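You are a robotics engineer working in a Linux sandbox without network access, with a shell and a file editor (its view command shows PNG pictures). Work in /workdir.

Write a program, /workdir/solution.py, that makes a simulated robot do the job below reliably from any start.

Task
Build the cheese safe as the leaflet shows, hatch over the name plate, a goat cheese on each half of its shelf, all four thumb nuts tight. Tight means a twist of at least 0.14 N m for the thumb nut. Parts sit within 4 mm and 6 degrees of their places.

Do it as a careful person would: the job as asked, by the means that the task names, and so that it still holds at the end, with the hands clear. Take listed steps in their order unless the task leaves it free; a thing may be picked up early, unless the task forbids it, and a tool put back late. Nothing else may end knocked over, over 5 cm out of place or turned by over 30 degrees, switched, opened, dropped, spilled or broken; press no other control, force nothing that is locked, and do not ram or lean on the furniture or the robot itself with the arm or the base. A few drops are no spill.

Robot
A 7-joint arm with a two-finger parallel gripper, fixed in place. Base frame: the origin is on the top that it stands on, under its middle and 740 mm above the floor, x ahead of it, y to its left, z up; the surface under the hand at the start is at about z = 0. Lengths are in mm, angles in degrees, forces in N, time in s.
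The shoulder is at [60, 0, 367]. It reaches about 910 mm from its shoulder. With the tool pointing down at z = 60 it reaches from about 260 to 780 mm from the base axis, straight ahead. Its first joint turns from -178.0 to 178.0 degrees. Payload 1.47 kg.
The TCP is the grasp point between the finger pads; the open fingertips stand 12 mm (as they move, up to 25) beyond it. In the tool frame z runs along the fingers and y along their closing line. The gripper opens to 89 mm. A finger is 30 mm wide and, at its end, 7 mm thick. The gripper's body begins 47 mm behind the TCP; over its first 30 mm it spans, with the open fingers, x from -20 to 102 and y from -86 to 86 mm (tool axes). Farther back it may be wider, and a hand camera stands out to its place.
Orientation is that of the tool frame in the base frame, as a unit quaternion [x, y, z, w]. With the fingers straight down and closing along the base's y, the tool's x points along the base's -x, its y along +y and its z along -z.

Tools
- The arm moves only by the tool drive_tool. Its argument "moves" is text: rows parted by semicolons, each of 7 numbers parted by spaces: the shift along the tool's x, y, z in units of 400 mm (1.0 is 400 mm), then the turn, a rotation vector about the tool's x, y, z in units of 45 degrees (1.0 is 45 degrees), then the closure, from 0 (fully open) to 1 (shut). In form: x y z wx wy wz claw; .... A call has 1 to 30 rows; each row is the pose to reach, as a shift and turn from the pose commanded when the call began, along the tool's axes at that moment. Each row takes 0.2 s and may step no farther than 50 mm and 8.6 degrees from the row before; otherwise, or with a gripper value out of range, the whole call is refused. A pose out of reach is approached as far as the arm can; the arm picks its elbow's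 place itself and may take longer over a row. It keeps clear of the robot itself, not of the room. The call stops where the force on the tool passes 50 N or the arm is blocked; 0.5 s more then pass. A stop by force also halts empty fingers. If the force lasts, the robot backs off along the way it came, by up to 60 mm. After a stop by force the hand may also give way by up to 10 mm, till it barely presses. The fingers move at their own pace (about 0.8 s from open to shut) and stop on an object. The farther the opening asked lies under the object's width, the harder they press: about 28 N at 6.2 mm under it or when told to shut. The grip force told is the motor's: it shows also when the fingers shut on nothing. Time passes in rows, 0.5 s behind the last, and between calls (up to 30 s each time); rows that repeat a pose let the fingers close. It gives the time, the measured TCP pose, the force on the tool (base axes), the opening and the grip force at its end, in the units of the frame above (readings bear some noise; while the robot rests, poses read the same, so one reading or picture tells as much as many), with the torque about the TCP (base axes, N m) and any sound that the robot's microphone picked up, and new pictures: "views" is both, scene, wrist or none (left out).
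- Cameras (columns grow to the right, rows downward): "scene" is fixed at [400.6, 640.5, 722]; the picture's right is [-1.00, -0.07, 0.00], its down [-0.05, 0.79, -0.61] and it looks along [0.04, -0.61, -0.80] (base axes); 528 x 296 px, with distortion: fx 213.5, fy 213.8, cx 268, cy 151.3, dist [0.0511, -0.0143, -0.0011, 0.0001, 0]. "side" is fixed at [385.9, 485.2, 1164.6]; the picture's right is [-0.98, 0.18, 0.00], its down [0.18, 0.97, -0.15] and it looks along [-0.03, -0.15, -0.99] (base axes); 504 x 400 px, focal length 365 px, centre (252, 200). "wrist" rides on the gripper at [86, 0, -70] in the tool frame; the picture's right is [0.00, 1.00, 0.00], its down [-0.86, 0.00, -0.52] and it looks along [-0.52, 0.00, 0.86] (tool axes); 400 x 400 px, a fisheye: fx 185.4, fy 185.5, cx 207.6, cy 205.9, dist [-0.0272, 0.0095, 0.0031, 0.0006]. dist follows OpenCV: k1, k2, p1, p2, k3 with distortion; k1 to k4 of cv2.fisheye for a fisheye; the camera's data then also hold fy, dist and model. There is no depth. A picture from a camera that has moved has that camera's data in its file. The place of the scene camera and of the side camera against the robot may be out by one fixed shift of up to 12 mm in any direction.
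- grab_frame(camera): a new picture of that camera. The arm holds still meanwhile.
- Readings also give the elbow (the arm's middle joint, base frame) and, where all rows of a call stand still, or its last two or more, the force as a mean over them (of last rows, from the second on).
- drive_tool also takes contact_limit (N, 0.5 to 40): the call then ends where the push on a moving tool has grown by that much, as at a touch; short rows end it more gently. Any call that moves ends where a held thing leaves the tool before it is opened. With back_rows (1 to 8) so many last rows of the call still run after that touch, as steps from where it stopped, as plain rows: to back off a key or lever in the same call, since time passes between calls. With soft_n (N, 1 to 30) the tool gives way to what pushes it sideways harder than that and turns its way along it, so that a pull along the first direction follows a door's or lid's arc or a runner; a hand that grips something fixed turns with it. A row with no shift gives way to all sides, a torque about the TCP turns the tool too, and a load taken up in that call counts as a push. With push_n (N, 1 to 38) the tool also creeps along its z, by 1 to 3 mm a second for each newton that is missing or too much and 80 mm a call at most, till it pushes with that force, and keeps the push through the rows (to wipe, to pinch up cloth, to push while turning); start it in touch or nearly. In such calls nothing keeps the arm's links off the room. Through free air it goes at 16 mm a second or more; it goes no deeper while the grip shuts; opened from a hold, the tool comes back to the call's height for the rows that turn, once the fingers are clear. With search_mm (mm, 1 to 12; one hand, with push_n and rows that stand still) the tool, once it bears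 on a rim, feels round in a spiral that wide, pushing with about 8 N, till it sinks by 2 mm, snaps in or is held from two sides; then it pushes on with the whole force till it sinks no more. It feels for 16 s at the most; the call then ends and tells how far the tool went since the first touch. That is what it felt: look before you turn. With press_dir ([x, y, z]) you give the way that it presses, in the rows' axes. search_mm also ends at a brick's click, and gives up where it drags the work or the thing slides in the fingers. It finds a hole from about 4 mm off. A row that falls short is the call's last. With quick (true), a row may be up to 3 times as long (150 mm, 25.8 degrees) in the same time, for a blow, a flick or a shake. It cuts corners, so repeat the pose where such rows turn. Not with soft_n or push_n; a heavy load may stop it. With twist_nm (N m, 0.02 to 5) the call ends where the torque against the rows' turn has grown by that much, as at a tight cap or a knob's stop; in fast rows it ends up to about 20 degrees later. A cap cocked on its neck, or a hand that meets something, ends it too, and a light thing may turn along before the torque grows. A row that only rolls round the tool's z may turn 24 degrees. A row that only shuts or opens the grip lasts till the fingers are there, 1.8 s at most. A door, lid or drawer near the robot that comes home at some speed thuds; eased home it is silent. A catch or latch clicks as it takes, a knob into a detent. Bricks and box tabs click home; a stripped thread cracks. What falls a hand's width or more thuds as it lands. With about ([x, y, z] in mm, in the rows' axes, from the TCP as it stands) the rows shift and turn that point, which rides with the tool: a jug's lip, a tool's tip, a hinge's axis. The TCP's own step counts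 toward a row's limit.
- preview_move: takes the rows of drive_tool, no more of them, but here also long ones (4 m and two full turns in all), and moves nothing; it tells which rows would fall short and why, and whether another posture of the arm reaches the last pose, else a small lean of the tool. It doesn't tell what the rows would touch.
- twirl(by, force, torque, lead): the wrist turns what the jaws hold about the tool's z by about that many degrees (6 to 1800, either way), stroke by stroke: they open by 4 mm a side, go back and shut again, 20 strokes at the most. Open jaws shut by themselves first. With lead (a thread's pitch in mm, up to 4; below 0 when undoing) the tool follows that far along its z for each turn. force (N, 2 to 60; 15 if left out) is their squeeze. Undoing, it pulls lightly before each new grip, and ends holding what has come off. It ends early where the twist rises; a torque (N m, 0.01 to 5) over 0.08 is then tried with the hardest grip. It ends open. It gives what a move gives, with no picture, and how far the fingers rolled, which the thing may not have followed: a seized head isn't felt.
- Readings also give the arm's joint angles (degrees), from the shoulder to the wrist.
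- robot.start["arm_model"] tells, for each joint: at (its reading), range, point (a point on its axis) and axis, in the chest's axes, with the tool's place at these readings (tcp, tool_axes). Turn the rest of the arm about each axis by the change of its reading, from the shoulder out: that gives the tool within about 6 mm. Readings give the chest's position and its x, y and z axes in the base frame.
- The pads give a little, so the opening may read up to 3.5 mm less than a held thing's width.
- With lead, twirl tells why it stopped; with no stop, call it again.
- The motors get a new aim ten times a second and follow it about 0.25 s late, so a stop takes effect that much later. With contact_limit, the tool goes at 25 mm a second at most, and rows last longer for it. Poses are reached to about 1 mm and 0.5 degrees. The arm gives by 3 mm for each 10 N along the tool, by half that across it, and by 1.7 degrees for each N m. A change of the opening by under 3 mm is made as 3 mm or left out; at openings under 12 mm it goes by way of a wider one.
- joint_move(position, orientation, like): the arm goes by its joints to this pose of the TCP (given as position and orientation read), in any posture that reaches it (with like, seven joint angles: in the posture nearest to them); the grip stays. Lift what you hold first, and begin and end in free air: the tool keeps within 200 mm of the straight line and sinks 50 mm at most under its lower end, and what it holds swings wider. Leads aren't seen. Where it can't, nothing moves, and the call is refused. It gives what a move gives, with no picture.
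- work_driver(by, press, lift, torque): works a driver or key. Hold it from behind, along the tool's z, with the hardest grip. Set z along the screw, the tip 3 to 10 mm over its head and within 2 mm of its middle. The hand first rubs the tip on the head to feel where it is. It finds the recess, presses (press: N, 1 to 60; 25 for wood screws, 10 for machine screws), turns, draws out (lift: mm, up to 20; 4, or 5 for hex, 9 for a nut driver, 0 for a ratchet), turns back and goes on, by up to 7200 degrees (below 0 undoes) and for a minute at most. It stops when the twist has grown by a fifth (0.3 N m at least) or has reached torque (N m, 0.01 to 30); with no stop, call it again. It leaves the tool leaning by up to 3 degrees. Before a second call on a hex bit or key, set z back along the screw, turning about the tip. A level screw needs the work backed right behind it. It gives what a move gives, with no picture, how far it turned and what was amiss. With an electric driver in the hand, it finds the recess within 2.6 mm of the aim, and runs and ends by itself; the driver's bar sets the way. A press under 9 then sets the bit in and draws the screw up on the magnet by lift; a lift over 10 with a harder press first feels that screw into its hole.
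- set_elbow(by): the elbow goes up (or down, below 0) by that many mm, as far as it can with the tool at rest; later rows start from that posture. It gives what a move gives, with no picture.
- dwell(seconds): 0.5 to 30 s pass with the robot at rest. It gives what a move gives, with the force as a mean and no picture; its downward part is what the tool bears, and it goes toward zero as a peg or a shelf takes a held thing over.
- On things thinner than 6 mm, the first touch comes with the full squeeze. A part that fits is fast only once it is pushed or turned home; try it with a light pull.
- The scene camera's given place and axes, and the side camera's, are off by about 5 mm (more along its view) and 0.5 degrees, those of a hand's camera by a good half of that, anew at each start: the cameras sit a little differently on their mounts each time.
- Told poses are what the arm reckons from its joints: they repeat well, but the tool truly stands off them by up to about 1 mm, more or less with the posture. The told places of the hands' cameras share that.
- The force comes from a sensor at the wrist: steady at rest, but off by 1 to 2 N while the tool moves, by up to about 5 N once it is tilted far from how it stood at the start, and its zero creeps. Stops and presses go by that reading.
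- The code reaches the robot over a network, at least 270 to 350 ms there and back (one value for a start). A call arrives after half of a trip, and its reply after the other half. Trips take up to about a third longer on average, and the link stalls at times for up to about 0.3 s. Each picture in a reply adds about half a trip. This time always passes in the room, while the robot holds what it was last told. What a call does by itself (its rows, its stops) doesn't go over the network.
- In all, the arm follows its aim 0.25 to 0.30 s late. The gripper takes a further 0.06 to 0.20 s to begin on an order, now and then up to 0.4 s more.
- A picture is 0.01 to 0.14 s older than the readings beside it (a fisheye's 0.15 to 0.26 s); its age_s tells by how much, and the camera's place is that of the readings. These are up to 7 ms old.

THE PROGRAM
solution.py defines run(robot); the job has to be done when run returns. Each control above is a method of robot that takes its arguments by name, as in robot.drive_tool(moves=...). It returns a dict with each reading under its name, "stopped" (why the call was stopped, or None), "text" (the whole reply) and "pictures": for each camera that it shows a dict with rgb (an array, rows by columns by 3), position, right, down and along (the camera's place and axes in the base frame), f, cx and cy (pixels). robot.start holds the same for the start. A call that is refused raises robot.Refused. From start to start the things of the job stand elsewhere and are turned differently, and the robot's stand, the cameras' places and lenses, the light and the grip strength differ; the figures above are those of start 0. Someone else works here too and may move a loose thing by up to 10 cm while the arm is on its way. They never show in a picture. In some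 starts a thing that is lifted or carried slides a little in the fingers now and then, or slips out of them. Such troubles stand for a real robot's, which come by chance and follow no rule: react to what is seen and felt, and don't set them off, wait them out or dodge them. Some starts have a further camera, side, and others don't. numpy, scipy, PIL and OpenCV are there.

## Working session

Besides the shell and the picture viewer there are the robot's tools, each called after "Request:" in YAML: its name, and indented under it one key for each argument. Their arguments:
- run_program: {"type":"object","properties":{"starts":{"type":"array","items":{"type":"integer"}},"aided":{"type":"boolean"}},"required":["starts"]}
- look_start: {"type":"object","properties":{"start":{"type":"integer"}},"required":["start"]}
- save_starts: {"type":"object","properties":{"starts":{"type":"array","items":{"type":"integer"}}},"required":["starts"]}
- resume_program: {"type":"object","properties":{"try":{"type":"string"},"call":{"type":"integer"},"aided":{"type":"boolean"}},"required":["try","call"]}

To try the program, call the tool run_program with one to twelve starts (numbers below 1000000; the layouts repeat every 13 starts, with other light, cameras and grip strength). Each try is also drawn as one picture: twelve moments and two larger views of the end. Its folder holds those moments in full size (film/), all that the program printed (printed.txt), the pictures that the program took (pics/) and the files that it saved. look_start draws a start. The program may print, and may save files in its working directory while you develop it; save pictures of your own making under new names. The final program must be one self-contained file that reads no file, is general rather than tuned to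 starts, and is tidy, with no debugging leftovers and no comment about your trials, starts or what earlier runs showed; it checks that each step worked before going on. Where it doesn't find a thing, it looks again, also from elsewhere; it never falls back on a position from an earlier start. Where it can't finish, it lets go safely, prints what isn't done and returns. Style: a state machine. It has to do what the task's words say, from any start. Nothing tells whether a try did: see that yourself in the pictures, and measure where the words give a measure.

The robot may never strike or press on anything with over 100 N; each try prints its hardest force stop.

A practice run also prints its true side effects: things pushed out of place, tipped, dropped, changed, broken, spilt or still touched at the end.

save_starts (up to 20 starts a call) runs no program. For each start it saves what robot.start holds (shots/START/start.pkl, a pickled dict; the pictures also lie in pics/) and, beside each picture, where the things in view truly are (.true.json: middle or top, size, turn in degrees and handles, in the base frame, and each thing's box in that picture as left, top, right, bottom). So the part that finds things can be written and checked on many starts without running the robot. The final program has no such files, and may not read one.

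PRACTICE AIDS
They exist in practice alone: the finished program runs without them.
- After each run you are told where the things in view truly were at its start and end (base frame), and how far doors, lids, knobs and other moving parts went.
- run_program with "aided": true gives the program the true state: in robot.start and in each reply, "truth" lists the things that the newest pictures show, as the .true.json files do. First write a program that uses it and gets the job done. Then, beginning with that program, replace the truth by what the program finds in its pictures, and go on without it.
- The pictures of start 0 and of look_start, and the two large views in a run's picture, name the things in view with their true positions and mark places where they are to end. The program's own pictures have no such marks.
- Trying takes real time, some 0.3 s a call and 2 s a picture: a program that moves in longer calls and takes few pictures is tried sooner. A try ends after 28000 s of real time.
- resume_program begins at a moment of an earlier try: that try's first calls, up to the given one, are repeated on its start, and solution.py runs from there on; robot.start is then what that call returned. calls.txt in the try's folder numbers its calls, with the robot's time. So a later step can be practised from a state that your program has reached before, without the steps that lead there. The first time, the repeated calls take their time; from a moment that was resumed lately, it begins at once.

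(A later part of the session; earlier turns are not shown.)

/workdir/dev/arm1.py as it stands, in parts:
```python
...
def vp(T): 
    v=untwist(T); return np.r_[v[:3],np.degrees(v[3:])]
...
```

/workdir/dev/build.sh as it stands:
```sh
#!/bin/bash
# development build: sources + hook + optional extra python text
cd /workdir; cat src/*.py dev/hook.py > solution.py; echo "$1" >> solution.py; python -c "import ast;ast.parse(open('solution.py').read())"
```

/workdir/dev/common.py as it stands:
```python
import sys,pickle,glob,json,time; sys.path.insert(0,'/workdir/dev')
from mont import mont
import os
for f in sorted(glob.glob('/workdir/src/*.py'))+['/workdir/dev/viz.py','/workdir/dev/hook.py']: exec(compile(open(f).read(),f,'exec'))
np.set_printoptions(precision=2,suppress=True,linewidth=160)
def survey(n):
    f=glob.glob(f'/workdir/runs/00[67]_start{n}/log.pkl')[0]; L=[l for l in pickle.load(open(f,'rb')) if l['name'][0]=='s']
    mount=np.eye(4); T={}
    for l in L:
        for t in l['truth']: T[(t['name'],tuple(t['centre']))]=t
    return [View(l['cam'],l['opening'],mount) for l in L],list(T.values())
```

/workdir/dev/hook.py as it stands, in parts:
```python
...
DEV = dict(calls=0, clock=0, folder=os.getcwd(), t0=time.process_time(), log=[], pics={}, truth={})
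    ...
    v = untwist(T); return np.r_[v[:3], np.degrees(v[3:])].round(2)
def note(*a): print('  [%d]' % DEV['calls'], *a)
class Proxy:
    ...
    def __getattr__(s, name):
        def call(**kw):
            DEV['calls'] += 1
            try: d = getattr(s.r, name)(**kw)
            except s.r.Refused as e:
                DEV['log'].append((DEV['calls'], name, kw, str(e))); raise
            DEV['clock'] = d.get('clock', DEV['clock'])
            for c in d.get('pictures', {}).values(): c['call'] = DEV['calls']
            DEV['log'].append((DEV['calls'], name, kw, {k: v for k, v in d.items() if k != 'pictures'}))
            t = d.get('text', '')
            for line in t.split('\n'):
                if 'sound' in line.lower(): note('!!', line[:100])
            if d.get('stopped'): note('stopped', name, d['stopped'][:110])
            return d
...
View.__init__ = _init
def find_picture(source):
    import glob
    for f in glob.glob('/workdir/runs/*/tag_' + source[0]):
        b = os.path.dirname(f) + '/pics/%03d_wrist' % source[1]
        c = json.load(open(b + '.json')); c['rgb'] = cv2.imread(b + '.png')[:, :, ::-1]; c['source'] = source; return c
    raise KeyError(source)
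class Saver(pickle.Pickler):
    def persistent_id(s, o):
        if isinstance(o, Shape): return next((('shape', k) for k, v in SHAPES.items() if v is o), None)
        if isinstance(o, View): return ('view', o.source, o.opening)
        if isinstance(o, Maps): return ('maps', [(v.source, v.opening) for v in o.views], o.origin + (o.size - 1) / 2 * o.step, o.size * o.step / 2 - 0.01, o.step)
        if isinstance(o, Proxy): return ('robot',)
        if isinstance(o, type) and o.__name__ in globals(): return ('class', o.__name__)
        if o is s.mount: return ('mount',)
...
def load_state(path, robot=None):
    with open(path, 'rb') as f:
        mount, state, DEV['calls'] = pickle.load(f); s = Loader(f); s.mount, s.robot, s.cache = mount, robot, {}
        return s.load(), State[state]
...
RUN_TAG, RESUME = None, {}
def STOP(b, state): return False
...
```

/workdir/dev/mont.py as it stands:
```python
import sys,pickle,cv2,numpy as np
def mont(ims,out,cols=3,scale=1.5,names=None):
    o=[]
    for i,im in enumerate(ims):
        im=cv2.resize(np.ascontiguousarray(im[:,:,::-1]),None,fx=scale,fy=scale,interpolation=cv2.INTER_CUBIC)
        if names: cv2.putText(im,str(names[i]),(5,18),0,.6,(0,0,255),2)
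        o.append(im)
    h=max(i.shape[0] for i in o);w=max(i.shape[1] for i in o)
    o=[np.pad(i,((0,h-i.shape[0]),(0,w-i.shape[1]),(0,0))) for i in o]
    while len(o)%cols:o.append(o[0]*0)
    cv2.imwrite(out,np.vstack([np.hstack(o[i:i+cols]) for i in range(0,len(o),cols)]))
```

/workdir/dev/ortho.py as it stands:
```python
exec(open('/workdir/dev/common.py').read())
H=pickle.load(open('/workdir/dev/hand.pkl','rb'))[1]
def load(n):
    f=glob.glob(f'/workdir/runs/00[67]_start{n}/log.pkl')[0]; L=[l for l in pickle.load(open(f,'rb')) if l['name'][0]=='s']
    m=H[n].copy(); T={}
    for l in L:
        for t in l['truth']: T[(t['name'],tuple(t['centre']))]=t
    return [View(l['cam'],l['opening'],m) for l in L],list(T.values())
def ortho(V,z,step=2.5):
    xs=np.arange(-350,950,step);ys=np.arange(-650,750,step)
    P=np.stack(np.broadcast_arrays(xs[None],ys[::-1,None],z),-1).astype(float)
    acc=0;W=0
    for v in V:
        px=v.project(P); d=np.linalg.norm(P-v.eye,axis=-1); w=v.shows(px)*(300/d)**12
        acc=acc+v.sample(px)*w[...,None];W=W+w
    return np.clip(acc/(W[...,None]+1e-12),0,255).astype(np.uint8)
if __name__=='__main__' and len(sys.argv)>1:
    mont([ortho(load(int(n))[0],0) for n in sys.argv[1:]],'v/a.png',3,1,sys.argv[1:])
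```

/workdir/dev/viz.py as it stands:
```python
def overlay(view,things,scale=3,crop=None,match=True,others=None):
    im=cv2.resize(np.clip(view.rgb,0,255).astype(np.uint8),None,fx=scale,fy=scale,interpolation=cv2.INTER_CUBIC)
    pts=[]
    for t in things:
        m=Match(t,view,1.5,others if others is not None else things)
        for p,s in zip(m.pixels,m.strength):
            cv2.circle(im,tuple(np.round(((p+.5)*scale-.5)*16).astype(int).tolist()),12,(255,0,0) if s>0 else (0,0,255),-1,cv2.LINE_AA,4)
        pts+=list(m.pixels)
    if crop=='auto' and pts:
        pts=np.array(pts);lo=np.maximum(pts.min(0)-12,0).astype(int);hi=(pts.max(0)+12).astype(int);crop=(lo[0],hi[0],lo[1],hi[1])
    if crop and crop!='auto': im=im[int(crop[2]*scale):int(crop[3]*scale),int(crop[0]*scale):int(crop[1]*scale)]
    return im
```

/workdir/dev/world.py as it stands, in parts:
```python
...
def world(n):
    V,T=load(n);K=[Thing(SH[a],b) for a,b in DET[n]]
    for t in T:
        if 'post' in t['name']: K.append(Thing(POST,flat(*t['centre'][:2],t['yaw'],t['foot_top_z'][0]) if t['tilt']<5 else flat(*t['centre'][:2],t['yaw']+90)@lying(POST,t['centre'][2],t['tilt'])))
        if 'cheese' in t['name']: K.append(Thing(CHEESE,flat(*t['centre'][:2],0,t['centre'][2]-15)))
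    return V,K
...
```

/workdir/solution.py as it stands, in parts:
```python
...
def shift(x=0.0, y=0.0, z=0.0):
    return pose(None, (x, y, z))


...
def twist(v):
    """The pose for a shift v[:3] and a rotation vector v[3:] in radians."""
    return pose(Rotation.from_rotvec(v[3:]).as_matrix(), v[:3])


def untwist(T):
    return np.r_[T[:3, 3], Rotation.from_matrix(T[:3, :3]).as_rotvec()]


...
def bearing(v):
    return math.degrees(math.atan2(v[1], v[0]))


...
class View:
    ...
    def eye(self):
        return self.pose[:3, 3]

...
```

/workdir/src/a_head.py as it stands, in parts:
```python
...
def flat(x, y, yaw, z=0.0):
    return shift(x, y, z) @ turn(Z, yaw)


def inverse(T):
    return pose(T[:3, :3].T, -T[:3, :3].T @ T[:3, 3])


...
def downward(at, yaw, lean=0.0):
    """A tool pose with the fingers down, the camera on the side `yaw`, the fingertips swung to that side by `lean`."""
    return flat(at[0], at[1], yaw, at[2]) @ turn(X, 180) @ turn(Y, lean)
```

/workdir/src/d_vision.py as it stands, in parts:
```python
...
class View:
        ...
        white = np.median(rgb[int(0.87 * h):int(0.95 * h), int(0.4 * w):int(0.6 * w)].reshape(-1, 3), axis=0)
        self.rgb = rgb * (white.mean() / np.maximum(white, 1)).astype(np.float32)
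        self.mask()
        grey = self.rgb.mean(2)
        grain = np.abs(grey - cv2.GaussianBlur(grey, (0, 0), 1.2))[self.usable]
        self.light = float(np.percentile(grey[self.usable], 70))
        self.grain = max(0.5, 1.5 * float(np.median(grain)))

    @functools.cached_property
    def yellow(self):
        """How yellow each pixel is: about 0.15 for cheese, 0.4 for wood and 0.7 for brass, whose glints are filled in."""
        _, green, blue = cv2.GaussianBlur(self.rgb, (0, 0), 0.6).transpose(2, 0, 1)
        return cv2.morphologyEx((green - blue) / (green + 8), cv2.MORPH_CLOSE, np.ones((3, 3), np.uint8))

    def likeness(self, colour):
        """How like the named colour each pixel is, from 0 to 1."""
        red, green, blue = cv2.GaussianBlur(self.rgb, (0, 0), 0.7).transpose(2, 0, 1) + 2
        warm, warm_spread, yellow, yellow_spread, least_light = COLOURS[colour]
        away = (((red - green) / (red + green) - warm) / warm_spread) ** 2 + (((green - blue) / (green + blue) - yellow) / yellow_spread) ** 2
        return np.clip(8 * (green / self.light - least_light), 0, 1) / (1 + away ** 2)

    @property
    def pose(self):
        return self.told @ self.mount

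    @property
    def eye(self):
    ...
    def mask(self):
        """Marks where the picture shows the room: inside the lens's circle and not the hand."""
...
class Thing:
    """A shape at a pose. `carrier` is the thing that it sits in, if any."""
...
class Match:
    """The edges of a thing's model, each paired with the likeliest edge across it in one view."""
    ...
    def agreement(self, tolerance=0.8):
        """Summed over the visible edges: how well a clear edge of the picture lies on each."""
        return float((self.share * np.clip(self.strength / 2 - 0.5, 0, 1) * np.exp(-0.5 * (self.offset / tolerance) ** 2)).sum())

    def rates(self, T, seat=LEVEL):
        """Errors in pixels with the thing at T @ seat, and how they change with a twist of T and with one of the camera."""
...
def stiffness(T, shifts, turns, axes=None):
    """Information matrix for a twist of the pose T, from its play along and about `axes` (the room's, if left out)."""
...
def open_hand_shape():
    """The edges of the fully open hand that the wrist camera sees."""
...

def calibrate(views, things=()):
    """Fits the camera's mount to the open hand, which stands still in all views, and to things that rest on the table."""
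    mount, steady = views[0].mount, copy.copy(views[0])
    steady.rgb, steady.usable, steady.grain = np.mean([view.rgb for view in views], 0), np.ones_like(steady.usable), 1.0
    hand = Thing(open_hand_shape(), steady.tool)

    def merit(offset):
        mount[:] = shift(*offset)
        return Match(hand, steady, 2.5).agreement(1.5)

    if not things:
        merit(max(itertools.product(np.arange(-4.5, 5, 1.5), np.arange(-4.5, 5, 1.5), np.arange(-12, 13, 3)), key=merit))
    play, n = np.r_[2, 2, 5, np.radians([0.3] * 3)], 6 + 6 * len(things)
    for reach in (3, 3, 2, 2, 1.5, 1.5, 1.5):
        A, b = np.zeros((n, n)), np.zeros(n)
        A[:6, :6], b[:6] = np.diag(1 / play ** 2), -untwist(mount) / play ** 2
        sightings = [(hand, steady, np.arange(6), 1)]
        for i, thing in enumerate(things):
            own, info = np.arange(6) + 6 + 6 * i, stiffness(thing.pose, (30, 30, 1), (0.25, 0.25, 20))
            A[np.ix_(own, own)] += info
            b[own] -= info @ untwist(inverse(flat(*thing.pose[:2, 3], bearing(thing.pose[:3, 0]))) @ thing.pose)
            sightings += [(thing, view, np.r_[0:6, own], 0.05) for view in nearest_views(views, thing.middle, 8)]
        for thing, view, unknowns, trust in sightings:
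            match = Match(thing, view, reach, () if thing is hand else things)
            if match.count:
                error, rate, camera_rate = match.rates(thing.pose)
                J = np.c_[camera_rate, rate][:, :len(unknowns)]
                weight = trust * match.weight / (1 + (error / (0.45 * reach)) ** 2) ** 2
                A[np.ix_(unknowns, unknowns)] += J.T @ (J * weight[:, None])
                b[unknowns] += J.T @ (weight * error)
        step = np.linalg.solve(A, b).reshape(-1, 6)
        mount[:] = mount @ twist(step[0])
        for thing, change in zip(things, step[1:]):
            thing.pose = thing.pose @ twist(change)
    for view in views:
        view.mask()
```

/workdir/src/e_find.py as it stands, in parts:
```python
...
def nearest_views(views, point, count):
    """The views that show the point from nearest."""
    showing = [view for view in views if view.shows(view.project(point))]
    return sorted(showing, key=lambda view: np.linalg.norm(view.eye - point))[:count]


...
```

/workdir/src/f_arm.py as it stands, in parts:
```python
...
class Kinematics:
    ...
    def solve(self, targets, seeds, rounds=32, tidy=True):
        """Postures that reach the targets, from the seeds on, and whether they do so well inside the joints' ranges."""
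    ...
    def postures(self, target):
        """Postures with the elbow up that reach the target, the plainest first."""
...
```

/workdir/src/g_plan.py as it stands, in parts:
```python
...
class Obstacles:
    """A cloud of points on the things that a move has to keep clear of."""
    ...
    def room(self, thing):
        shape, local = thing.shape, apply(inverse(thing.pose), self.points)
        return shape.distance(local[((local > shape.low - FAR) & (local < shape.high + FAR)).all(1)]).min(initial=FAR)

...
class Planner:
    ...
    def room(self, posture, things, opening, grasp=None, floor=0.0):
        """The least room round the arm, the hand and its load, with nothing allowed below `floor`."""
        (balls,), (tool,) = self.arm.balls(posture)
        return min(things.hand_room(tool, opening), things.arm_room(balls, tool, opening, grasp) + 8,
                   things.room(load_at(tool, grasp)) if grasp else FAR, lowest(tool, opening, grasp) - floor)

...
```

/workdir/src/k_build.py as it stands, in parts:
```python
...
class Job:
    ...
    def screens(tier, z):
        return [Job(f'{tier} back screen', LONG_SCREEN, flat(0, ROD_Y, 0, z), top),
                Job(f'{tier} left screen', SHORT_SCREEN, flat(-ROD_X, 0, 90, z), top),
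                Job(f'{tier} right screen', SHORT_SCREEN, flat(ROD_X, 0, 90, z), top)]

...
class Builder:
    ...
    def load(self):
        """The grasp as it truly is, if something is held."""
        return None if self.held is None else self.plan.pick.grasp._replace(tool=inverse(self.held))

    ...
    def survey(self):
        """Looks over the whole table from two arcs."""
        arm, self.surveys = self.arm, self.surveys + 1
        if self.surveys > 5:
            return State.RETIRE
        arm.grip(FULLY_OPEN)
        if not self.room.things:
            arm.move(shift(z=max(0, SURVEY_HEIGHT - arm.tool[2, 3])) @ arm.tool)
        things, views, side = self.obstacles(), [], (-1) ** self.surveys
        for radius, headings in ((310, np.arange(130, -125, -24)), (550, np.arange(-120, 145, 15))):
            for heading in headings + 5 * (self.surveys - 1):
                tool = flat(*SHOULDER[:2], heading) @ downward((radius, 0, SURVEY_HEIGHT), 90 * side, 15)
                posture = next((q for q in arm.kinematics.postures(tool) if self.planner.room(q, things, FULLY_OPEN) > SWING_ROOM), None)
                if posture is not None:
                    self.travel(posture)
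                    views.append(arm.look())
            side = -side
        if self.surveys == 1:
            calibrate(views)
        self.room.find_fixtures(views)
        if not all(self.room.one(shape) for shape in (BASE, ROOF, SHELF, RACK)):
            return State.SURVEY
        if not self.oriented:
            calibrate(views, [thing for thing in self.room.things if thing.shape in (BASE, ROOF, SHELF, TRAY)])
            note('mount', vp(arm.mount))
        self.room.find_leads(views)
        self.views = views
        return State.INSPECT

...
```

```bash
cd /workdir; cat > /tmp/a.py <<'E'
exec(open('/workdir/dev/world.py').read())
ims=[]
for n in range(1,14):
    V,T=load(n);m=V[0].mount;ref=m.copy();m[:]=np.eye(4);calibrate(V);new=m.copy()
    st=copy.copy(V[0]);st.rgb=np.mean([v.rgb for v in V],0);st.usable=np.ones((400,400),bool);st.grain=1.
    h=Thing(open_hand_shape(),st.tool);o=[]
    for M in (ref,new):
        m[:]=M;k=Match(h,st,1.5);o.append(round(k.agreement(.4),1))
        if n==8:
            im=cv2.resize(np.clip(st.rgb*1.3,0,255).astype(np.uint8),None,fx=4,fy=4,interpolation=cv2.INTER_CUBIC)
            for p in k.pixels: cv2.circle(im,tuple(np.round(((p+.5)*4-.5)*16).astype(int).tolist()),14,(255,0,0),-1,cv2.LINE_AA,4)
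            ims.append(im[215*4:375*4,55*4:360*4])
    print(n,o,vp(ref),vp(inverse(ref)@new))
mont(ims,'v/a.png',1,.8)
tool = flat(*SHOULDER[:2], -62) @ downward((310, 0, SURVEY_HEIGHT), -90, 15)
print([(q.round(),PL.room(q,Obstacles([]),89)) for q in KIN.postures(tool)])
E
python /tmp/a.py
```

```text
1 [73.0, 73.0] [ 1.13  0.76 -6.32  0.04  0.48  0.19] [-0.03  0.03 -0.02  0.04  0.01 -0.01]
2 [76.4, 76.0] [-0.67 -1.17  0.14 -0.28  0.18 -0.31] [ 0.1   0.05 -0.01  0.04 -0.01  0.07]
3 [76.4, 76.3] [ 1.64 -3.1  -0.23  0.09  0.2  -0.05] [-0.01  0.01 -0.01  0.02  0.   -0.  ]
4 [75.6, 61.0] [ 0.25 -0.24  3.25  0.33  0.05 -0.  ] [-0.03 -0.83  1.95  0.2   0.02  0.01]
5 [70.4, 70.2] [-1.77 -1.37 -6.63  0.11  0.23 -0.11] [ 0.11 -0.04  0.02 -0.03 -0.04  0.04]
6 [74.6, 74.5] [ 2.28 -0.67 -1.64  0.09 -0.02  0.01] [ 0.01  0.05 -0.04  0.06  0.    0.02]
7 [76.8, 60.8] [ 0.12 -0.58  0.91 -0.02  0.29  0.06] [-0.18 -0.76  1.85  0.21  0.07 -0.04]
8 [77.0, 59.2] [-0.63  2.99  7.4  -0.22 -0.24  0.31] [-0.66 -0.72  1.97  0.33  0.2  -0.26]
9 [76.7, 57.1] [ 0.1   0.02  7.49 -0.23  0.21 -0.07] [-0.03 -0.83  2.12  0.33  0.01  0.02]
10 [71.1, 71.0] [-0.39  1.86 -3.52  0.43  0.09 -0.11] [ 0.05  0.01 -0.02  0.02 -0.01  0.03]
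11 [76.2, 56.8] [ 2.14 -2.11  0.86 -0.12 -0.15 -0.45] [ 0.37 -0.74  1.84  0.23  0.02  0.33]
12 [77.0, 77.1] [ 0.89  1.04  0.1   0.03  0.25 -0.03] [-0.04  0.01 -0.    0.01  0.   -0.02]
13 [72.4, 72.3] [-0.35 -0.13 -5.65  0.13  0.14 -0.09] [ 0.01 -0.08  0.04 -0.07 -0.    0.01]
[(array([-52., -30.,  -0., 146., -16.,  68., 107.]), np.float64(27.951194752622584)), (array([-102.,  -43.,   43.,  146.,   14.,   67.,   79.]), np.float64(60.0)), (array([ -5., -39., -38., 143., -37.,  80., 127.]), np.float64(60.0))]
```

View /workdir/v/a.png

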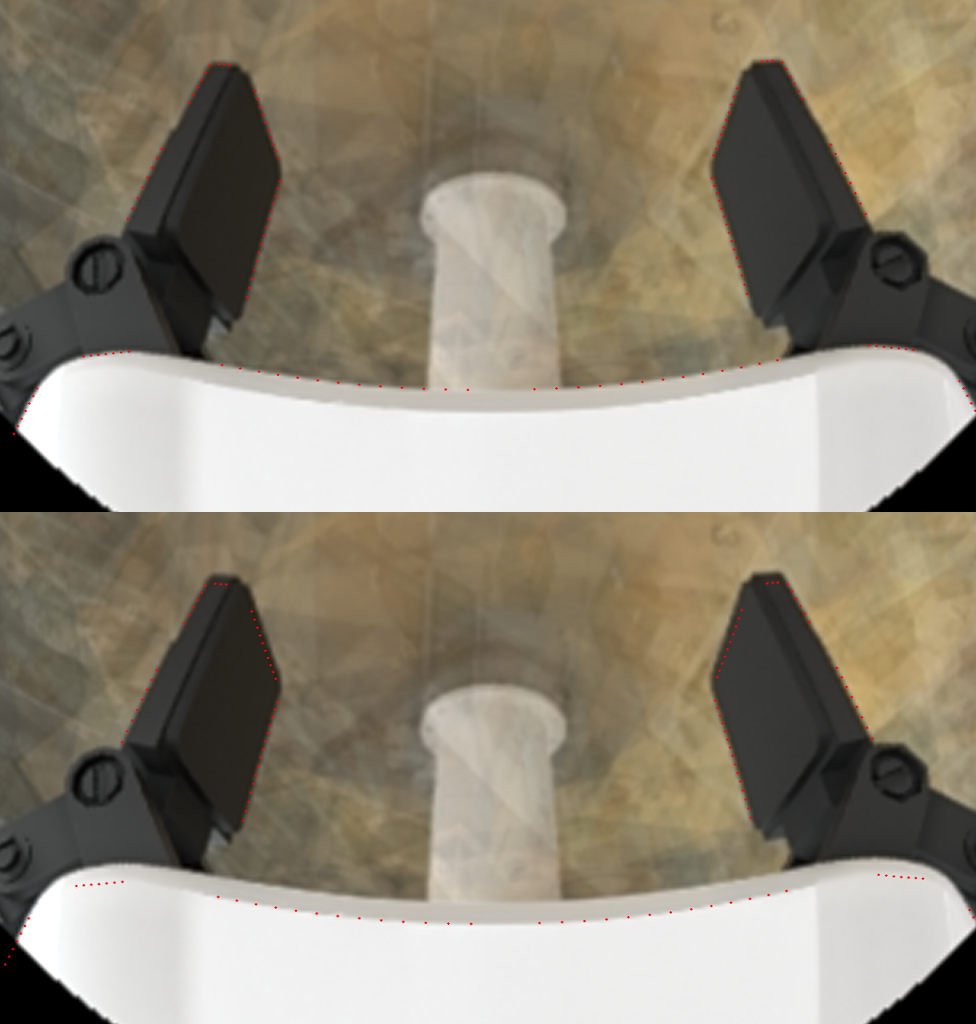

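```bash
cd /workdir; python - <<'E'
p='/workdir/src/d_vision.py';s=open(p).read()
i=s.index("def calibrate(")
s=s[:i]+'''def calibrate(views, things=()):
    """Fits the camera's mount to the open hand, which stands still in all views, and to things that rest on the table."""
    mount, steady = views[0].mount, copy.copy(views[0])
    steady.rgb, steady.usable, steady.grain = np.mean([view.rgb for view in views], 0), np.ones_like(steady.usable), 1.0
    hand = Thing(open_hand_shape(), steady.tool)

    def agreement(guess, tolerance):
        mount[:] = guess
        return Match(hand, steady, tolerance + 1).agreement(tolerance)

    def refined(guess):
        mount[:] = guess
        for reach in (3, 3, 2, 2, 1.5, 1.5, 1.5):
            adjust_mount(hand, steady, views, things, reach)
        return mount.copy()

    guesses = [mount.copy()]
    if not things:
        offsets = itertools.product(np.arange(-4.5, 5, 1.5), np.arange(-6, 7, 1.5), np.arange(-14, 15, 2))
        guesses = sorted((shift(*offset) for offset in offsets), key=lambda guess: -agreement(guess, 1.5))[:16]
    mount[:] = max(map(refined, guesses), key=lambda guess: agreement(guess, 0.4))
    for view in views:
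        view.mask()


def adjust_mount(hand, steady, views, things, reach):
    """One step of the joint fit of the mount and the things' poses."""
    mount, play, n = steady.mount, np.r_[2, 2, 5, np.radians([0.3] * 3)], 6 + 6 * len(things)
    A, b = np.zeros((n, n)), np.zeros(n)
    A[:6, :6], b[:6] = np.diag(1 / play ** 2), -untwist(mount) / play ** 2
    sightings = [(hand, steady, np.arange(6), 1)]
    for i, thing in enumerate(things):
        own, info = np.arange(6) + 6 + 6 * i, stiffness(thing.pose, (30, 30, 1), (0.25, 0.25, 20))
        A[np.ix_(own, own)] += info
        b[own] -= info @ untwist(inverse(flat(*thing.pose[:2, 3], bearing(thing.pose[:3, 0]))) @ thing.pose)
        sightings += [(thing, view, np.r_[0:6, own], 0.05) for view in nearest_views(views, thing.middle, 8)]
    for thing, view, unknowns, trust in sightings:
        match = Match(thing, view, reach, () if thing is hand else things)
        if match.count:
            error, rate, camera_rate = match.rates(thing.pose)
            J = np.c_[camera_rate, rate][:, :len(unknowns)]
            weight = trust * match.weight / (1 + (error / (0.45 * reach)) ** 2) ** 2
            A[np.ix_(unknowns, unknowns)] += J.T @ (J * weight[:, None])
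            b[unknowns] += J.T @ (weight * error)
    step = np.linalg.solve(A, b).reshape(-1, 6)
    mount[:] = mount @ twist(step[0])
    for thing, change in zip(things, step[1:]):
        thing.pose = thing.pose @ twist(change)


'''
open(p,'w').write(s)
p='/workdir/src/k_build.py';s=open(p).read()
s=s.replace("((310, np.arange(130, -125, -24)), (550, np.arange(-120, 145, 15)))","((340, np.arange(120, -125, -20)), (560, np.arange(-120, 145, 15)))")
open(p,'w').write(s)
E
cat > /tmp/a.py <<'E'
exec(open('/workdir/dev/world.py').read())
for n in range(1,14):
    V,T=load(n);m=V[0].mount;ref=m.copy();m[:]=np.eye(4);t0=time.time();calibrate(V);print(n,np.abs(vp(inverse(ref)@m)).max(),'%.1f'%(time.time()-t0),end='; ')
E
python /tmp/a.py
dev/build.sh "def STOP(b,state): return state is State.CHOOSE"
```

```text
1 0.04 1.9; 2 0.1 1.9; 3 0.02 1.8; 4 0.12 1.8; 5 0.11 1.8; 6 0.06 1.8; 7 0.07 1.8; 8 0.33 2.0; 9 0.06 2.0; 10 0.05 1.9; 11 0.07 1.9; 12 0.03 1.9; 13 0.08 1.9; 
```

Request:
run_program:
  starts: [2]
  aided: true

```text
start 2: the program ran to its end; ended at 177 s after 107 calls; force stops 0; side effects: none; picture: runs/018_start2/film.png
truly, at the start (base frame, mm): slate base middle [428.0, -19.0, 92.0], turned 135.0 degrees; grooved post middle [523.0, 100.0, 73.0], turned -20.0 degrees; grooved post middle [529.0, 237.0, 73.0], turned 19.0 degrees; grooved post middle [508.0, 308.0, 73.0], turned -36.0 degrees; grooved post middle [246.0, 483.0, 73.0], turned 3.0 degrees; short screen middle [410.0, 226.0, 39.0], turned -135.0 degrees; short screen middle [382.0, 255.0, 39.0], turned -135.0 degrees; short screen middle [353.0, 283.0, 39.0], turned -135.0 degrees; short screen middle [325.0, 311.0, 39.0], turned -135.0 degrees; long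 screen middle [297.0, 339.0, 39.0], turned -135.0 degrees; long screen middle [269.0, 368.0, 39.0], turned -135.0 degrees; sliding hatch middle [240.0, 396.0, 93.0], turned -135.0 degrees; divided shelf middle [797.0, -116.0, 17.0], turned 134.0 degrees; goat cheese middle [665.0, -50.0, 15.0], turned 51.0 degrees; goat cheese middle [737.0, 50.0, 21.0], turned -15.0 degrees; notched roof middle [613.0, -244.0, 22.0], turned 161.0 degrees
truly, at the end (base frame, mm): slate base middle [428.0, -19.0, 92.0], turned 135.0 degrees; grooved post middle [523.0, 100.0, 73.0], turned -20.0 degrees; grooved post middle [529.0, 237.0, 73.0], turned 19.0 degrees; grooved post middle [508.0, 308.0, 73.0], turned -36.0 degrees; grooved post middle [246.0, 483.0, 73.0], turned 3.0 degrees; short screen middle [410.0, 226.0, 39.0], turned -135.0 degrees; short screen middle [382.0, 255.0, 39.0], turned -135.0 degrees; short screen middle [353.0, 283.0, 39.0], turned -135.0 degrees; short screen middle [325.0, 311.0, 39.0], turned -135.0 degrees; long screen middle [297.0, 339.0, 39.0], turned -135.0 degrees; long screen middle [269.0, 368.0, 39.0], turned -135.0 degrees; sliding hatch middle [240.0, 396.0, 93.0], turned -135.0 degrees; divided shelf middle [797.0, -116.0, 17.0], turned 134.0 degrees; goat cheese middle [665.0, -50.0, 15.0], turned 51.0 degrees; goat cheese middle [737.0, 50.0, 21.0], turned -15.0 degrees; notched roof middle [613.0, -244.0, 22.0], turned 161.0 degrees
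ValueError: Non-positive determinant (left-handed or null coordinate frame) in rotation matrix 0: [[ 2.36e+12 -3.16e+11  1.36e+11]
 [-3.16e+11  4.31e+10 -1.83e+10]
 [ 1.36e+11 -1.83e+10  7.86e+09]].
```

```bash
cd /workdir; python - <<'E'
p='/workdir/src/a_head.py';s=open(p).read()
s=s.replace('''def inverse(T):
    return pose(T[:3, :3].T, -T[:3, :3].T @ T[:3, 3])''','''def inverse(T):
    return np.linalg.inv(T)''')
open(p,'w').write(s)
E
cut -c1-420 runs/018_start2/trace.txt | head -60; ls runs/018_start2 runs/018_start2/st
```

```text
SURVEY call 0 t 0 cpu 0
  [61] fixture base [np.float64(1.41), np.float64(0.66), np.float64(0.68), np.float64(0.57)] [429.2  -18.05]
  [61] fixture roof [np.float64(1.86), np.float64(0.81), np.float64(0.7), np.float64(0.81)] [ 614.37 -241.99]
  [61] fixture shelf [np.float64(1.2), np.float64(0.62), np.float64(0.67), np.float64(0.64)] [ 801.47 -110.67]
  [61] fixture rack [np.float64(1.62), np.float64(1.3), np.float64(1.04), np.float64(1.17)] [326.49 311.99]
  [61] fixture tray [np.float64(1.48), np.float64(1.04), np.float64(0.98), np.float64(0.96)] [231.18 188.51]
  [61] fixture leaflet [np.float64(1.71), np.float64(1.24), np.float64(1.28), np.float64(1.11)] [ 485.29 -365.05]
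  [61] mount [-0.6  -1.17  0.18 -0.29  0.19 -0.2 ]
  [61] leads post [(np.float64(1.81), array([246., 484.,  73.])), (np.float64(1.73), array([509., 309.,  73.])), (np.float64(1.72), array([530., 239.,  72.])), (np.float64(1.6), array([523., 102.,  73.])), (np.float64(1.57), array([297., 190.,  12.])), (np.float64(1.54), array([265., 222.,  14.])), (np.float64(1.51), array([279., 207.,  12.])), (np.float64(1.5), array([245., 242.,  14.])), (np.float64(1.03), array([ 
  [61] leads cheese [(0.4, array([736.,  54.,  19.])), (0.37, array([664., -44.,  19.])), (0.22, array([1096.,  526.,   19.])), (0.19, array([1099.,  461.,   19.])), (0.17, array([956., 169.,  19.])), (0.17, array([1096., -176.,   19.]))]
  [61] leads nut [(0.35, array([446., 134.,  10.])), (0.34, array([614.,  14.,  10.])), (0.28, array([ -76., -514.,   10.])), (0.28, array([579., 156.,  10.])), (0.25, array([586., 221.,  10.])), (0.21, array([ 814., -504.,   10.])), (0.21, array([ 804., -519.,   10.])), (0.18, array([ -74., -169.,   10.])), (0.18, array([   4., -519.,   10.])), (0.18, array([ -79., -404.,   10.])), (0.18, array([ -79., -469.,   10.]
INSPECT call 61 t 75 cpu 20
  [67] refind post 0.78 [245.9 483.9  73.1] [0.3 0.2]
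INSPECT call 67 t 105 cpu 21
  [72] refind post 0.71 [508.6 309.   73.8] [ 0.6 90.2]
INSPECT call 72 t 113 cpu 21
  [76] refind post 0.8 [529.5 239.4  73.1] [1.3 0.5]
INSPECT call 76 t 118 cpu 22
  [80] refind post 0.74 [522.5 101.4  72.9] [1.1 0.4]
INSPECT call 80 t 124 cpu 22
  [85] refind cheese 0.78 [737.2  51.4  19.6] [ 6.  17.7]
INSPECT call 85 t 131 cpu 23
  [89] refind cheese 0.8 [665.8 -47.6  16.2] [4.7 4.9]
INSPECT call 89 t 138 cpu 23
  [99] refind nut 0.63 [461.4 131.8  10. ] [ 29.4 157. ]
INSPECT call 99 t 160 cpu 24
Traceback (most recent call last):
  File "solution.py", line 2043, in run
    if 'arm_model' in robot.start and not RESUME: Builder(robot).run()
                                                  ~~~~~~~~~~~~~~~~~~^^
  File "solution.py", line 1669, in run
    state = getattr(self, state.name.lower())()
  File "solution.py", line 1804, in inspect
    if not views or not self.room.refind(lead, views):
                        ~~~~~~~~~~~~~~~~^^^^^^^^^^^^^
  File "solution.py", line 1488, in refind
    score = self._best(thing, [thing.pose] + guesses, views)
  File "solution.py", line 1472, in _best
    fits.append((settle(thing, views, self.things), thing.pose))
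                 ~~~~~~^^^^^^^^^^^^^^^^^^^^^^^^^^^
  File "solution.py", line 876, in settle
    return fit(thing, views, others, reaches, ((20, 20, 2), (0.4, 0.4, 20)))
  File "solution.py", line 659, in fit
    A, b = info.copy(), -info @ untwist(inverse(prior) @ thing.pose)
                                ~~~~~~~^^^^^^^^^^^^^^^^^^^^^^^^^^^^^
  File "solution.py", line 69, in untwist
    return np.r_[T[:3, 3], Rotation.from_matrix(T[:3, :3]).as_rotvec()]
                           ~~~~~~~~~~~~~~~~~~~~^^^^^^^^^^^
  File "scipy/spatial/transform/_rotation.pyx", line 1143, in scipy.spatial.transform._rotation.Rotation.from_matrix
ValueError: Non-positive determinant (left-handed or null coordinate frame) in rotation matrix 0: [[ 2.36e+12 -3.16e+11  1.36e+11]
 [-3.16e+11  4.31e+10 -1.83e+10]
 [ 1.36e+11 -1.83e+10  7.86e+09]].
runs/018_start2:
calls.txt
film
film.png
log.pkl
pics
printed.txt
solution.py
st
tag_x1798539007911643616_3848
trace.txt

runs/018_start2/st:
0_SURVEY.pkl
61_INSPECT.pkl
67_INSPECT.pkl
72_INSPECT.pkl
76_INSPECT.pkl
80_INSPECT.pkl
85_INSPECT.pkl
89_INSPECT.pkl
99_INSPECT.pkl
```

```bash
cd /workdir; python - <<'E'
p='/workdir/dev/hook.py';s=open(p).read()
s=s.replace("def note(*a): print('  [%d]' % DEV['calls'], *a)","""def fmt(a):
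    if isinstance(a, (list, tuple, np.ndarray)): return '(' + ' '.join(fmt(x) for x in a) + ')'
    return '%g' % round(float(a), 2) if isinstance(a, (float, np.floating)) else str(a)
def note(*a): print('  [%d]' % DEV['calls'], *map(fmt, a))""")
open(p,'w').write(s)
E
dev/build.sh "RESUME=dict(path='/workdir/runs/018_start2/st/89_INSPECT.pkl')"
```

```text
(no output)
```

Request:
resume_program:
  try: "018_start2"
  call: 89
  aided: true

```text
start 2: the program ran to its end; ended at 139 s after 0 calls; force stops 0; side effects: none; picture: runs/019_start2/film.png
truly, at the start (base frame, mm): slate base middle [428.0, -19.0, 92.0], turned 135.0 degrees; grooved post middle [523.0, 100.0, 73.0], turned -20.0 degrees; grooved post middle [529.0, 237.0, 73.0], turned 19.0 degrees; grooved post middle [508.0, 308.0, 73.0], turned -36.0 degrees; grooved post middle [246.0, 483.0, 73.0], turned 3.0 degrees; short screen middle [410.0, 226.0, 39.0], turned -135.0 degrees; short screen middle [382.0, 255.0, 39.0], turned -135.0 degrees; short screen middle [353.0, 283.0, 39.0], turned -135.0 degrees; short screen middle [325.0, 311.0, 39.0], turned -135.0 degrees; long screen middle [297.0, 339.0, 39.0], turned -135.0 degrees; long screen middle [269.0, 368.0, 39.0], turned -135.0 degrees; sliding hatch middle [240.0, 396.0, 93.0], turned -135.0 degrees; divided shelf middle [797.0, -116.0, 17.0], turned 134.0 degrees; goat cheese middle [665.0, -50.0, 15.0], turned 51.0 degrees; goat cheese middle [737.0, 50.0, 21.0], turned -15.0 degrees; notched roof middle [613.0, -244.0, 22.0], turned 161.0 degrees
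truly, at the end (base frame, mm): slate base middle [428.0, -19.0, 92.0], turned 135.0 degrees; grooved post middle [523.0, 100.0, 73.0], turned -20.0 degrees; grooved post middle [529.0, 237.0, 73.0], turned 19.0 degrees; grooved post middle [508.0, 308.0, 73.0], turned -36.0 degrees; grooved post middle [246.0, 483.0, 73.0], turned 3.0 degrees; short screen middle [410.0, 226.0, 39.0], turned -135.0 degrees; short screen middle [382.0, 255.0, 39.0], turned -135.0 degrees; short screen middle [353.0, 283.0, 39.0], turned -135.0 degrees; short screen middle [325.0, 311.0, 39.0], turned -135.0 degrees; long screen middle [297.0, 339.0, 39.0], turned -135.0 degrees; long screen middle [269.0, 368.0, 39.0], turned -135.0 degrees; sliding hatch middle [240.0, 396.0, 93.0], turned -135.0 degrees; divided shelf middle [797.0, -116.0, 17.0], turned 134.0 degrees; goat cheese middle [665.0, -50.0, 15.0], turned 51.0 degrees; goat cheese middle [737.0, 50.0, 21.0], turned -15.0 degrees; notched roof middle [613.0, -244.0, 22.0], turned 161.0 degrees
    c = json.load(open(b + '.json')); c['rgb'] = cv2.imread(b + '.png')[:, :, ::-1]; c['source'] = source; return c
                  ~~~~^^^^^^^^^^^^^
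FileNotFoundError: [Errno 2] No such file or directory: '/workdir/runs/018_start2/pics/006_wrist.json'
```

```bash
cd /workdir; cut -c1-200 runs/019_start2/trace.txt | grep -v '^[A-Z]* call' | head -120
```

```text
Traceback (most recent call last):
  File "solution.py", line 2049, in run
    b, state = load_state(path, robot); b.run(State[RESUME['state']] if 'state' in RESUME else state)
               ~~~~~~~~~~^^^^^^^^^^^^^
  File "solution.py", line 2029, in load_state
    return s.load(), State[state]
           ~~~~~~^^
  File "solution.py", line 2021, in persistent_load
    if i[0] == 'maps': return Maps([view(*v) for v in i[1]], *i[2:])
                                    ~~~~^^^^
  File "solution.py", line 2016, in view
    if source not in s.cache: s.cache[source] = View(find_picture(source), opening, s.mount)
                                                     ~~~~~~~~~~~~^^^^^^^^
  File "solution.py", line 2003, in find_picture
    c = json.load(open(b + '.json')); c['rgb'] = cv2.imread(b + '.png')[:, :, ::-1]; c['source'] = source; return c
                  ~~~~^^^^^^^^^^^^^
FileNotFoundError: [Errno 2] No such file or directory: '/workdir/runs/018_start2/pics/006_wrist.json'
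```

```bash
cd /workdir; ls runs/018_start2/pics | grep png | tr '\n' ' '; head -12 runs/018_start2/calls.txt
```

```text
000_scene.png 000_side.png 000_wrist.png 008_wrist.png 010_wrist.png 012_wrist.png 015_wrist.png 017_wrist.png 020_wrist.png 022_wrist.png 024_wrist.png 027_wrist.png 029_wrist.png 032_wrist.png 036_wrist.png 038_wrist.png 040_wrist.png 043_wrist.png 045_wrist.png 048_wrist.png 050_wrist.png 052_wrist.png 055_wrist.png 057_wrist.png 060_wrist.png 062_wrist.png 064_wrist.png 067_wrist.png 069_wrist.png 072_wrist.png 074_wrist.png 078_wrist.png 082_wrist.png 086_wrist.png 088_wrist.png 090_wrist.png 093_wrist.png 095_wrist.png 098_wrist.png 101_wrist.png 104_wrist.png 106_wrist.png 108_wrist.png 116_wrist.png 121_wrist.png 127_wrist.png 130_wrist.png 1 0.9 s drive_tool
2 2.2 s drive_tool
3 5.1 s joint_move
4 7.9 s joint_move
5 10.7 s joint_move
6 11.1 s grab_frame
7 12.6 s joint_move
8 13.0 s grab_frame
9 15.5 s joint_move
10 15.8 s grab_frame
11 17.6 s joint_move
12 18.0 s grab_frame
```

```bash
cd /workdir; python - <<'E'
p='/workdir/dev/hook.py';s=open(p).read()
s=s.replace("for c in d.get('pictures', {}).values(): c['call'] = DEV['calls']","for c in d.get('pictures', {}).values(): c['call'] = DEV['calls']")
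i=s.index("def find_picture");j=s.index("class Saver")
s=s[:i]+'''@functools.cache
def picture_index(tag):
    import glob
    folder = os.path.dirname(glob.glob('/workdir/runs/*/tag_' + tag)[0])
    calls = [c for c, name, kw, d in pickle.load(open(folder + '/log.pkl', 'rb'))[0] if name == 'grab_frame']
    files = sorted(glob.glob(folder + '/pics/*_wrist.png'), key=lambda f: int(os.path.basename(f).split('_')[0]))
    return dict(zip(calls, files[-len(calls):]))
def find_picture(source):
    f = picture_index(source[0])[source[1]]
    c = json.load(open(f[:-3] + 'json')); c['rgb'] = cv2.imread(f)[:, :, ::-1]; c['source'] = source; return c
'''+s[j:]
open(p,'w').write(s)
E
python - <<'E'
exec(open('/workdir/dev/common.py').read())
b,st=load_state('/workdir/runs/018_start2/st/89_INSPECT.pkl');print(st,len(b.views),b.views[0].eye,b.arm.tool[:3,3])
E
dev/build.sh "RESUME=dict(path='/workdir/runs/018_start2/st/89_INSPECT.pkl')"
```

```text
State.INSPECT 28 [184.26 324.4  414.7 ] [663.62 -43.23 129.8 ]
```

Request:
resume_program:
  try: "018_start2"
  call: 89
  aided: true

```text
start 2: the program ran to its end; ended at 1129 s after 640 calls; force stops 0; side effects: safe screen is still touched; picture: runs/020_start2/film.png
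truly, at the start (base frame, mm): slate base middle [428.0, -19.0, 92.0], turned 135.0 degrees; grooved post middle [523.0, 100.0, 73.0], turned -20.0 degrees; grooved post middle [529.0, 237.0, 73.0], turned 19.0 degrees; grooved post middle [508.0, 308.0, 73.0], turned -36.0 degrees; grooved post middle [246.0, 483.0, 73.0], turned 3.0 degrees; short screen middle [410.0, 226.0, 39.0], turned -135.0 degrees; short screen middle [382.0, 255.0, 39.0], turned -135.0 degrees; short screen middle [353.0, 283.0, 39.0], turned -135.0 degrees; short screen middle [325.0, 311.0, 39.0], turned -135.0 degrees; long screen middle [297.0, 339.0, 39.0], turned -135.0 degrees; long screen middle [269.0, 368.0, 39.0], turned -135.0 degrees; sliding hatch middle [240.0, 396.0, 93.0], turned -135.0 degrees; divided shelf middle [797.0, -116.0, 17.0], turned 134.0 degrees; goat cheese middle [665.0, -50.0, 15.0], turned 51.0 degrees; goat cheese middle [737.0, 50.0, 21.0], turned -15.0 degrees; notched roof middle [613.0, -244.0, 22.0], turned 161.0 degrees
truly, at the end (base frame, mm): slate base middle [428.0, -20.0, 92.0], turned 135.0 degrees; grooved post middle [448.0, -127.0, 93.0], turned 45.0 degrees; grooved post middle [535.0, -39.0, 93.0], turned 136.0 degrees; grooved post middle [321.0, -1.0, 93.0], turned -45.0 degrees; grooved post middle [408.0, 88.0, 93.0], turned -135.0 degrees; short screen middle [492.0, -84.0, 58.0], turned 45.0 degrees; short screen middle [365.0, 44.0, 59.0], turned 46.0 degrees; short screen middle [354.0, 283.0, 39.0], turned -135.0 degrees; short screen middle [325.0, 311.0, 39.0], turned -135.0 degrees; long screen middle [297.0, 339.0, 39.0], turned -135.0 degrees; long screen middle [269.0, 368.0, 39.0], turned -135.0 degrees; sliding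 hatch middle [240.0, 396.0, 93.0], turned -135.0 degrees; divided shelf middle [797.0, -116.0, 17.0], turned 134.0 degrees; goat cheese middle [665.0, -50.0, 15.0], turned 51.0 degrees; goat cheese middle [737.0, 50.0, 21.0], turned -15.0 degrees; notched roof middle [613.0, -244.0, 22.0], turned 161.0 degrees
insert: the short screen does not go in
RECOVER call 729 t 1129 cpu 67
RETIRE call 729 t 1129 cpu 67
not done: lower back screen, lower right screen, shelf, left cheese, right cheese, upper back screen, upper left screen, upper right screen, roof, front left nu
```

```bash
cd /workdir; cut -c1-200 runs/020_start2/trace.txt | grep -v '^[A-Z]* call' | head -120
```

```text
  [99] refind nut 0.63 (449.1 137.7 10.6) (30.1 158.8)
  [104] refind nut 0.59 (615 19.5 10.7) (6.3 1.5)
  [111] refind nut 0.29 (74.9 -495.8 10.1) (161.5 61.5)
  [118] refind nut 0.54 (586.3 223.2 9.5) (56.6 75.5)
  [124] refind nut 0.36 (820.4 -505.3 7.7) (14.5 39.3)
  [130] refind nut 0.25 (702.5 -600 4.7) (105.1 137.9)
  [139] refind nut 0.19 (-179.7 -130.6 10) (100.5 67.3)
  [144] refind nut 0.31 (-116.9 -639.4 8.9) (147 140.2)
  [148] refind nut 0.12 (-205.2 -561.3 9.8) (197.4 129.3)
  [152] refind nut 0.13 (-242.2 -333.9 9.8) (199.7 56.6)
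  [156] refind nut 0.23 (140 -489 10) (193.3 172)
  [221] mount (-0.51 -1.15 0.17 -0.27 0.15 -0.2)
  [221] leads nut ((0.28 (-129 -518 10)) (0.24 (801 -526 10)) (0.22 (573 152 10)) (0.19 (-2 -526 10)) (0.18 (-129 -478 10)) (0.18 (-77 -523 10)) (0.17 (-127 -451 10)) (0.17 (-124 -408 10)) (0.17 (-37 
  [229] refind nut 0.17 (-249.8 -348.8 10.1) (205.7 126.3)
  [237] refind nut 0.29 (806.5 -520 8) (9.6 39.5)
  [244] refind nut 0.55 (572.8 157.7 9.8) (4.8 42.5)
  [244] facing base (0.41 0)
  [244] facing hatch (0.24 0.25)
  [250] facing hatch (0.23 0.26)
  [254] facing hatch (0.43 0.26)
  [261] refind post 0.77 (245.9 484.2 73.2) (0.4 0.5)
  [261] plan post front right post cost 1.6 (0 0 135 127.28 127.28 0) (408 89 20)
  [265] last look 0.89 (0.3 0.1)
  [268] grip 30 27.5 (0 0.1 0.2 -0.01 -0.04 0)
  [273] in hand 0.83 (-1.59 0.13 0.25 0.63 0.78 -0.42) 30
  [273] carrier 0.79 (-0.58 -0.75 0.03 -0.01 0.12 0.06)
  [275] in hand 0.8 (-0.6 0.06 0.4 -0.04 -0.03 0.08) 30
  [275] carrier 0.8 (0.08 0.5 0.27 0.01 0.06 -0.23)
  [323] rest True -0.3 (1.3 -0.9 6.2)
  [323] seat True height -0.3 (0.59 -1.17 -0.02 0.2 -0.09 0.03) (1.3 -0.9 6.2)
  [327] placed front right post 0.84 (0.46 -0.15 0.69 0.09 0.19 -0.66)
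  [331] refind post 0.74 (523.3 101.7 72.9) (1.2 0.6)
  [331] plan post back left post cost 1.1 (0 0 135 127.28 -127.28 -0) (449 -126 21)
  [336] last look 0.87 (0.4 0.6)
  [339] grip 30 28 (0.2 0.1 0.1 0 0.03 -0.01)
  [343] in hand 0.74 (-2.02 -0.29 1.5 -0.31 0.85 0.51) 30
  [343] carrier 0.75 (-0.35 -0.05 -0.48 -0.01 0.02 0.17)
  [345] in hand 0.8 (-0.23 0.12 0.15 -0.13 0.06 0.29) 30
  [345] carrier 0.78 (0.62 0.05 -0.14 0 0.02 -0.09)
  [392] rest True -0.9 (0 1.4 4)
  [392] seat True height -0.9 (0.11 0.62 -0.01 -0.07 -0.19 -0.03) (0 1.4 4)
  [396] placed back left post 0.85 (0.4 -0.93 -0.24 -0.54 -0.01 1.04)
  [400] refind post 0.77 (529.8 238.8 72.9) (0.7 0.1)
  [400] plan post front left post cost 1.1 (0 0 135 180 0 0) (536 -37 20)
  [404] last look 0.87 (1.1 0.2)
  [407] grip 30 28.1 (0 0 0 0.01 0 -0.01)
  [412] in hand 0.8 (-1.06 0 0.27 -0.11 0.62 0.51) 30
  [412] carrier 0.8 (-0.46 -0.04 -0.31 -0.04 0.09 0.05)
  [414] in hand 0.8 (0.03 -0.04 -0.03 -0.02 0.01 0.2) 30
  [414] carrier 0.81 (0.06 0.27 0.17 -0.01 -0.03 0.06)
  [460] rest True 0.9 (1 0.3 3.1)
  [460] seat True height 0.9 (0.15 0.46 0.01 0.43 -0.4 0) (1 0.3 3.1)
  [464] placed front left post 0.78 (0.66 0.42 1.16 -0.05 -0.01 0.16)
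  [468] refind post 0.73 (508.4 309 73) (0.9 89.7)
  [468] plan post back right post cost 1.7 (0 0 135 0 180 0) (321 0 19)
  [472] last look 0.86 (0.2 0.2)
  [475] grip 30 28 (0 0 0 0.02 -0.01 0)
  [480] in hand 0.86 (-1.21 0.16 2.68 0.07 0.96 0.14) 30
  [480] carrier 0.75 (-0.47 0.61 0.66 0.04 -0.08 -0.17)
  [482] in hand 0.86 (-0.12 -0.02 0.1 -0.01 0.03 0.06) 30
  [482] carrier 0.73 (-0.11 0.75 -0.51 -0.08 -0.06 -0.2)
  [528] rest True 0.9 (-0.3 0 3.1)
  [528] seat True height 0.9 (-0.88 -0.16 -0 0.05 -0.04 -0) (-0.3 0 3.1)
  [532] placed back right post 0.81 (-0.5 0.02 0.79 -0.15 0.24 0.56)
  [537] refind rack 0.89 (325.3 312.5 13.8) (1.3 0.2)
  [537] plan short screen lower left screen cost 4.7 (20.24 0 71 179.01 0 18.82) (492 -84 25)
  [541] last look 0.88 (0.3 0.3)
  [544] grip 8.1 27.3 (-0.6 0.5 0 0.04 0.02 0.02)
  [549] in hand 0.72 (-1.23 0.34 -0.41 -0 0.23 0.27) 8.1
  [549] carrier 0.78 (0.8 -1.68 0.64 0.11 0.2 0.53)
  [551] in hand 0.66 (0.78 -0.08 -0.58 0.03 1 -0.09) 8.1
  [551] carrier 0.78 (-0.09 0.37 0.31 0.02 -0.01 -0.05)
  [619] rest True -0.5 (-0.3 -0.5 3.6)
  [619] seat True height -0.5 (3.37 0.11 0.21 -0.07 -1.07 -0.43) (-0.3 -0.5 3.6)
  [623] placed lower left screen 0.78 (1.31 0.35 -0.5 -0.08 0.22 -0.1)
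  [628] refind rack 0.9 (325.2 312.2 13.4) (0.4 0.1)
  [628] plan short screen lower right screen cost 5.0 (20.24 0 71 179.01 0 18.82) (364 45 25)
  [632] last look 0.88 (0.5 0.4)
  [635] grip 8.1 28.1 (0.1 0 -0.2 0 0 0)
  [640] in hand 0.64 (-1.32 0.24 -0.62 -0.24 0.41 0.42) 8.1
  [640] carrier 0.8 (-1.04 0.37 -0.41 -0.05 0.04 -0.14)
  [642] in hand 0.64 (-0.35 0.12 0.05 -0.04 -0 0.12) 8.1
  [642] carrier 0.79 (0.07 -0.35 -0.36 -0.06 0.08 -0.09)
  [729] rest True 3.3 (2.3 -1.5 6.1)
  [729] seat False height 3.3 (-2.4 -1.18 -0.23 0.25 1.17 -0.22) (2.3 -1.5 6.1)
insert: the short screen does not go in
not done: lower back screen, lower right screen, shelf, left cheese, right cheese, upper back screen, upper left screen, upper right screen, roof, front left nut, front right nut, back right nut, back
```

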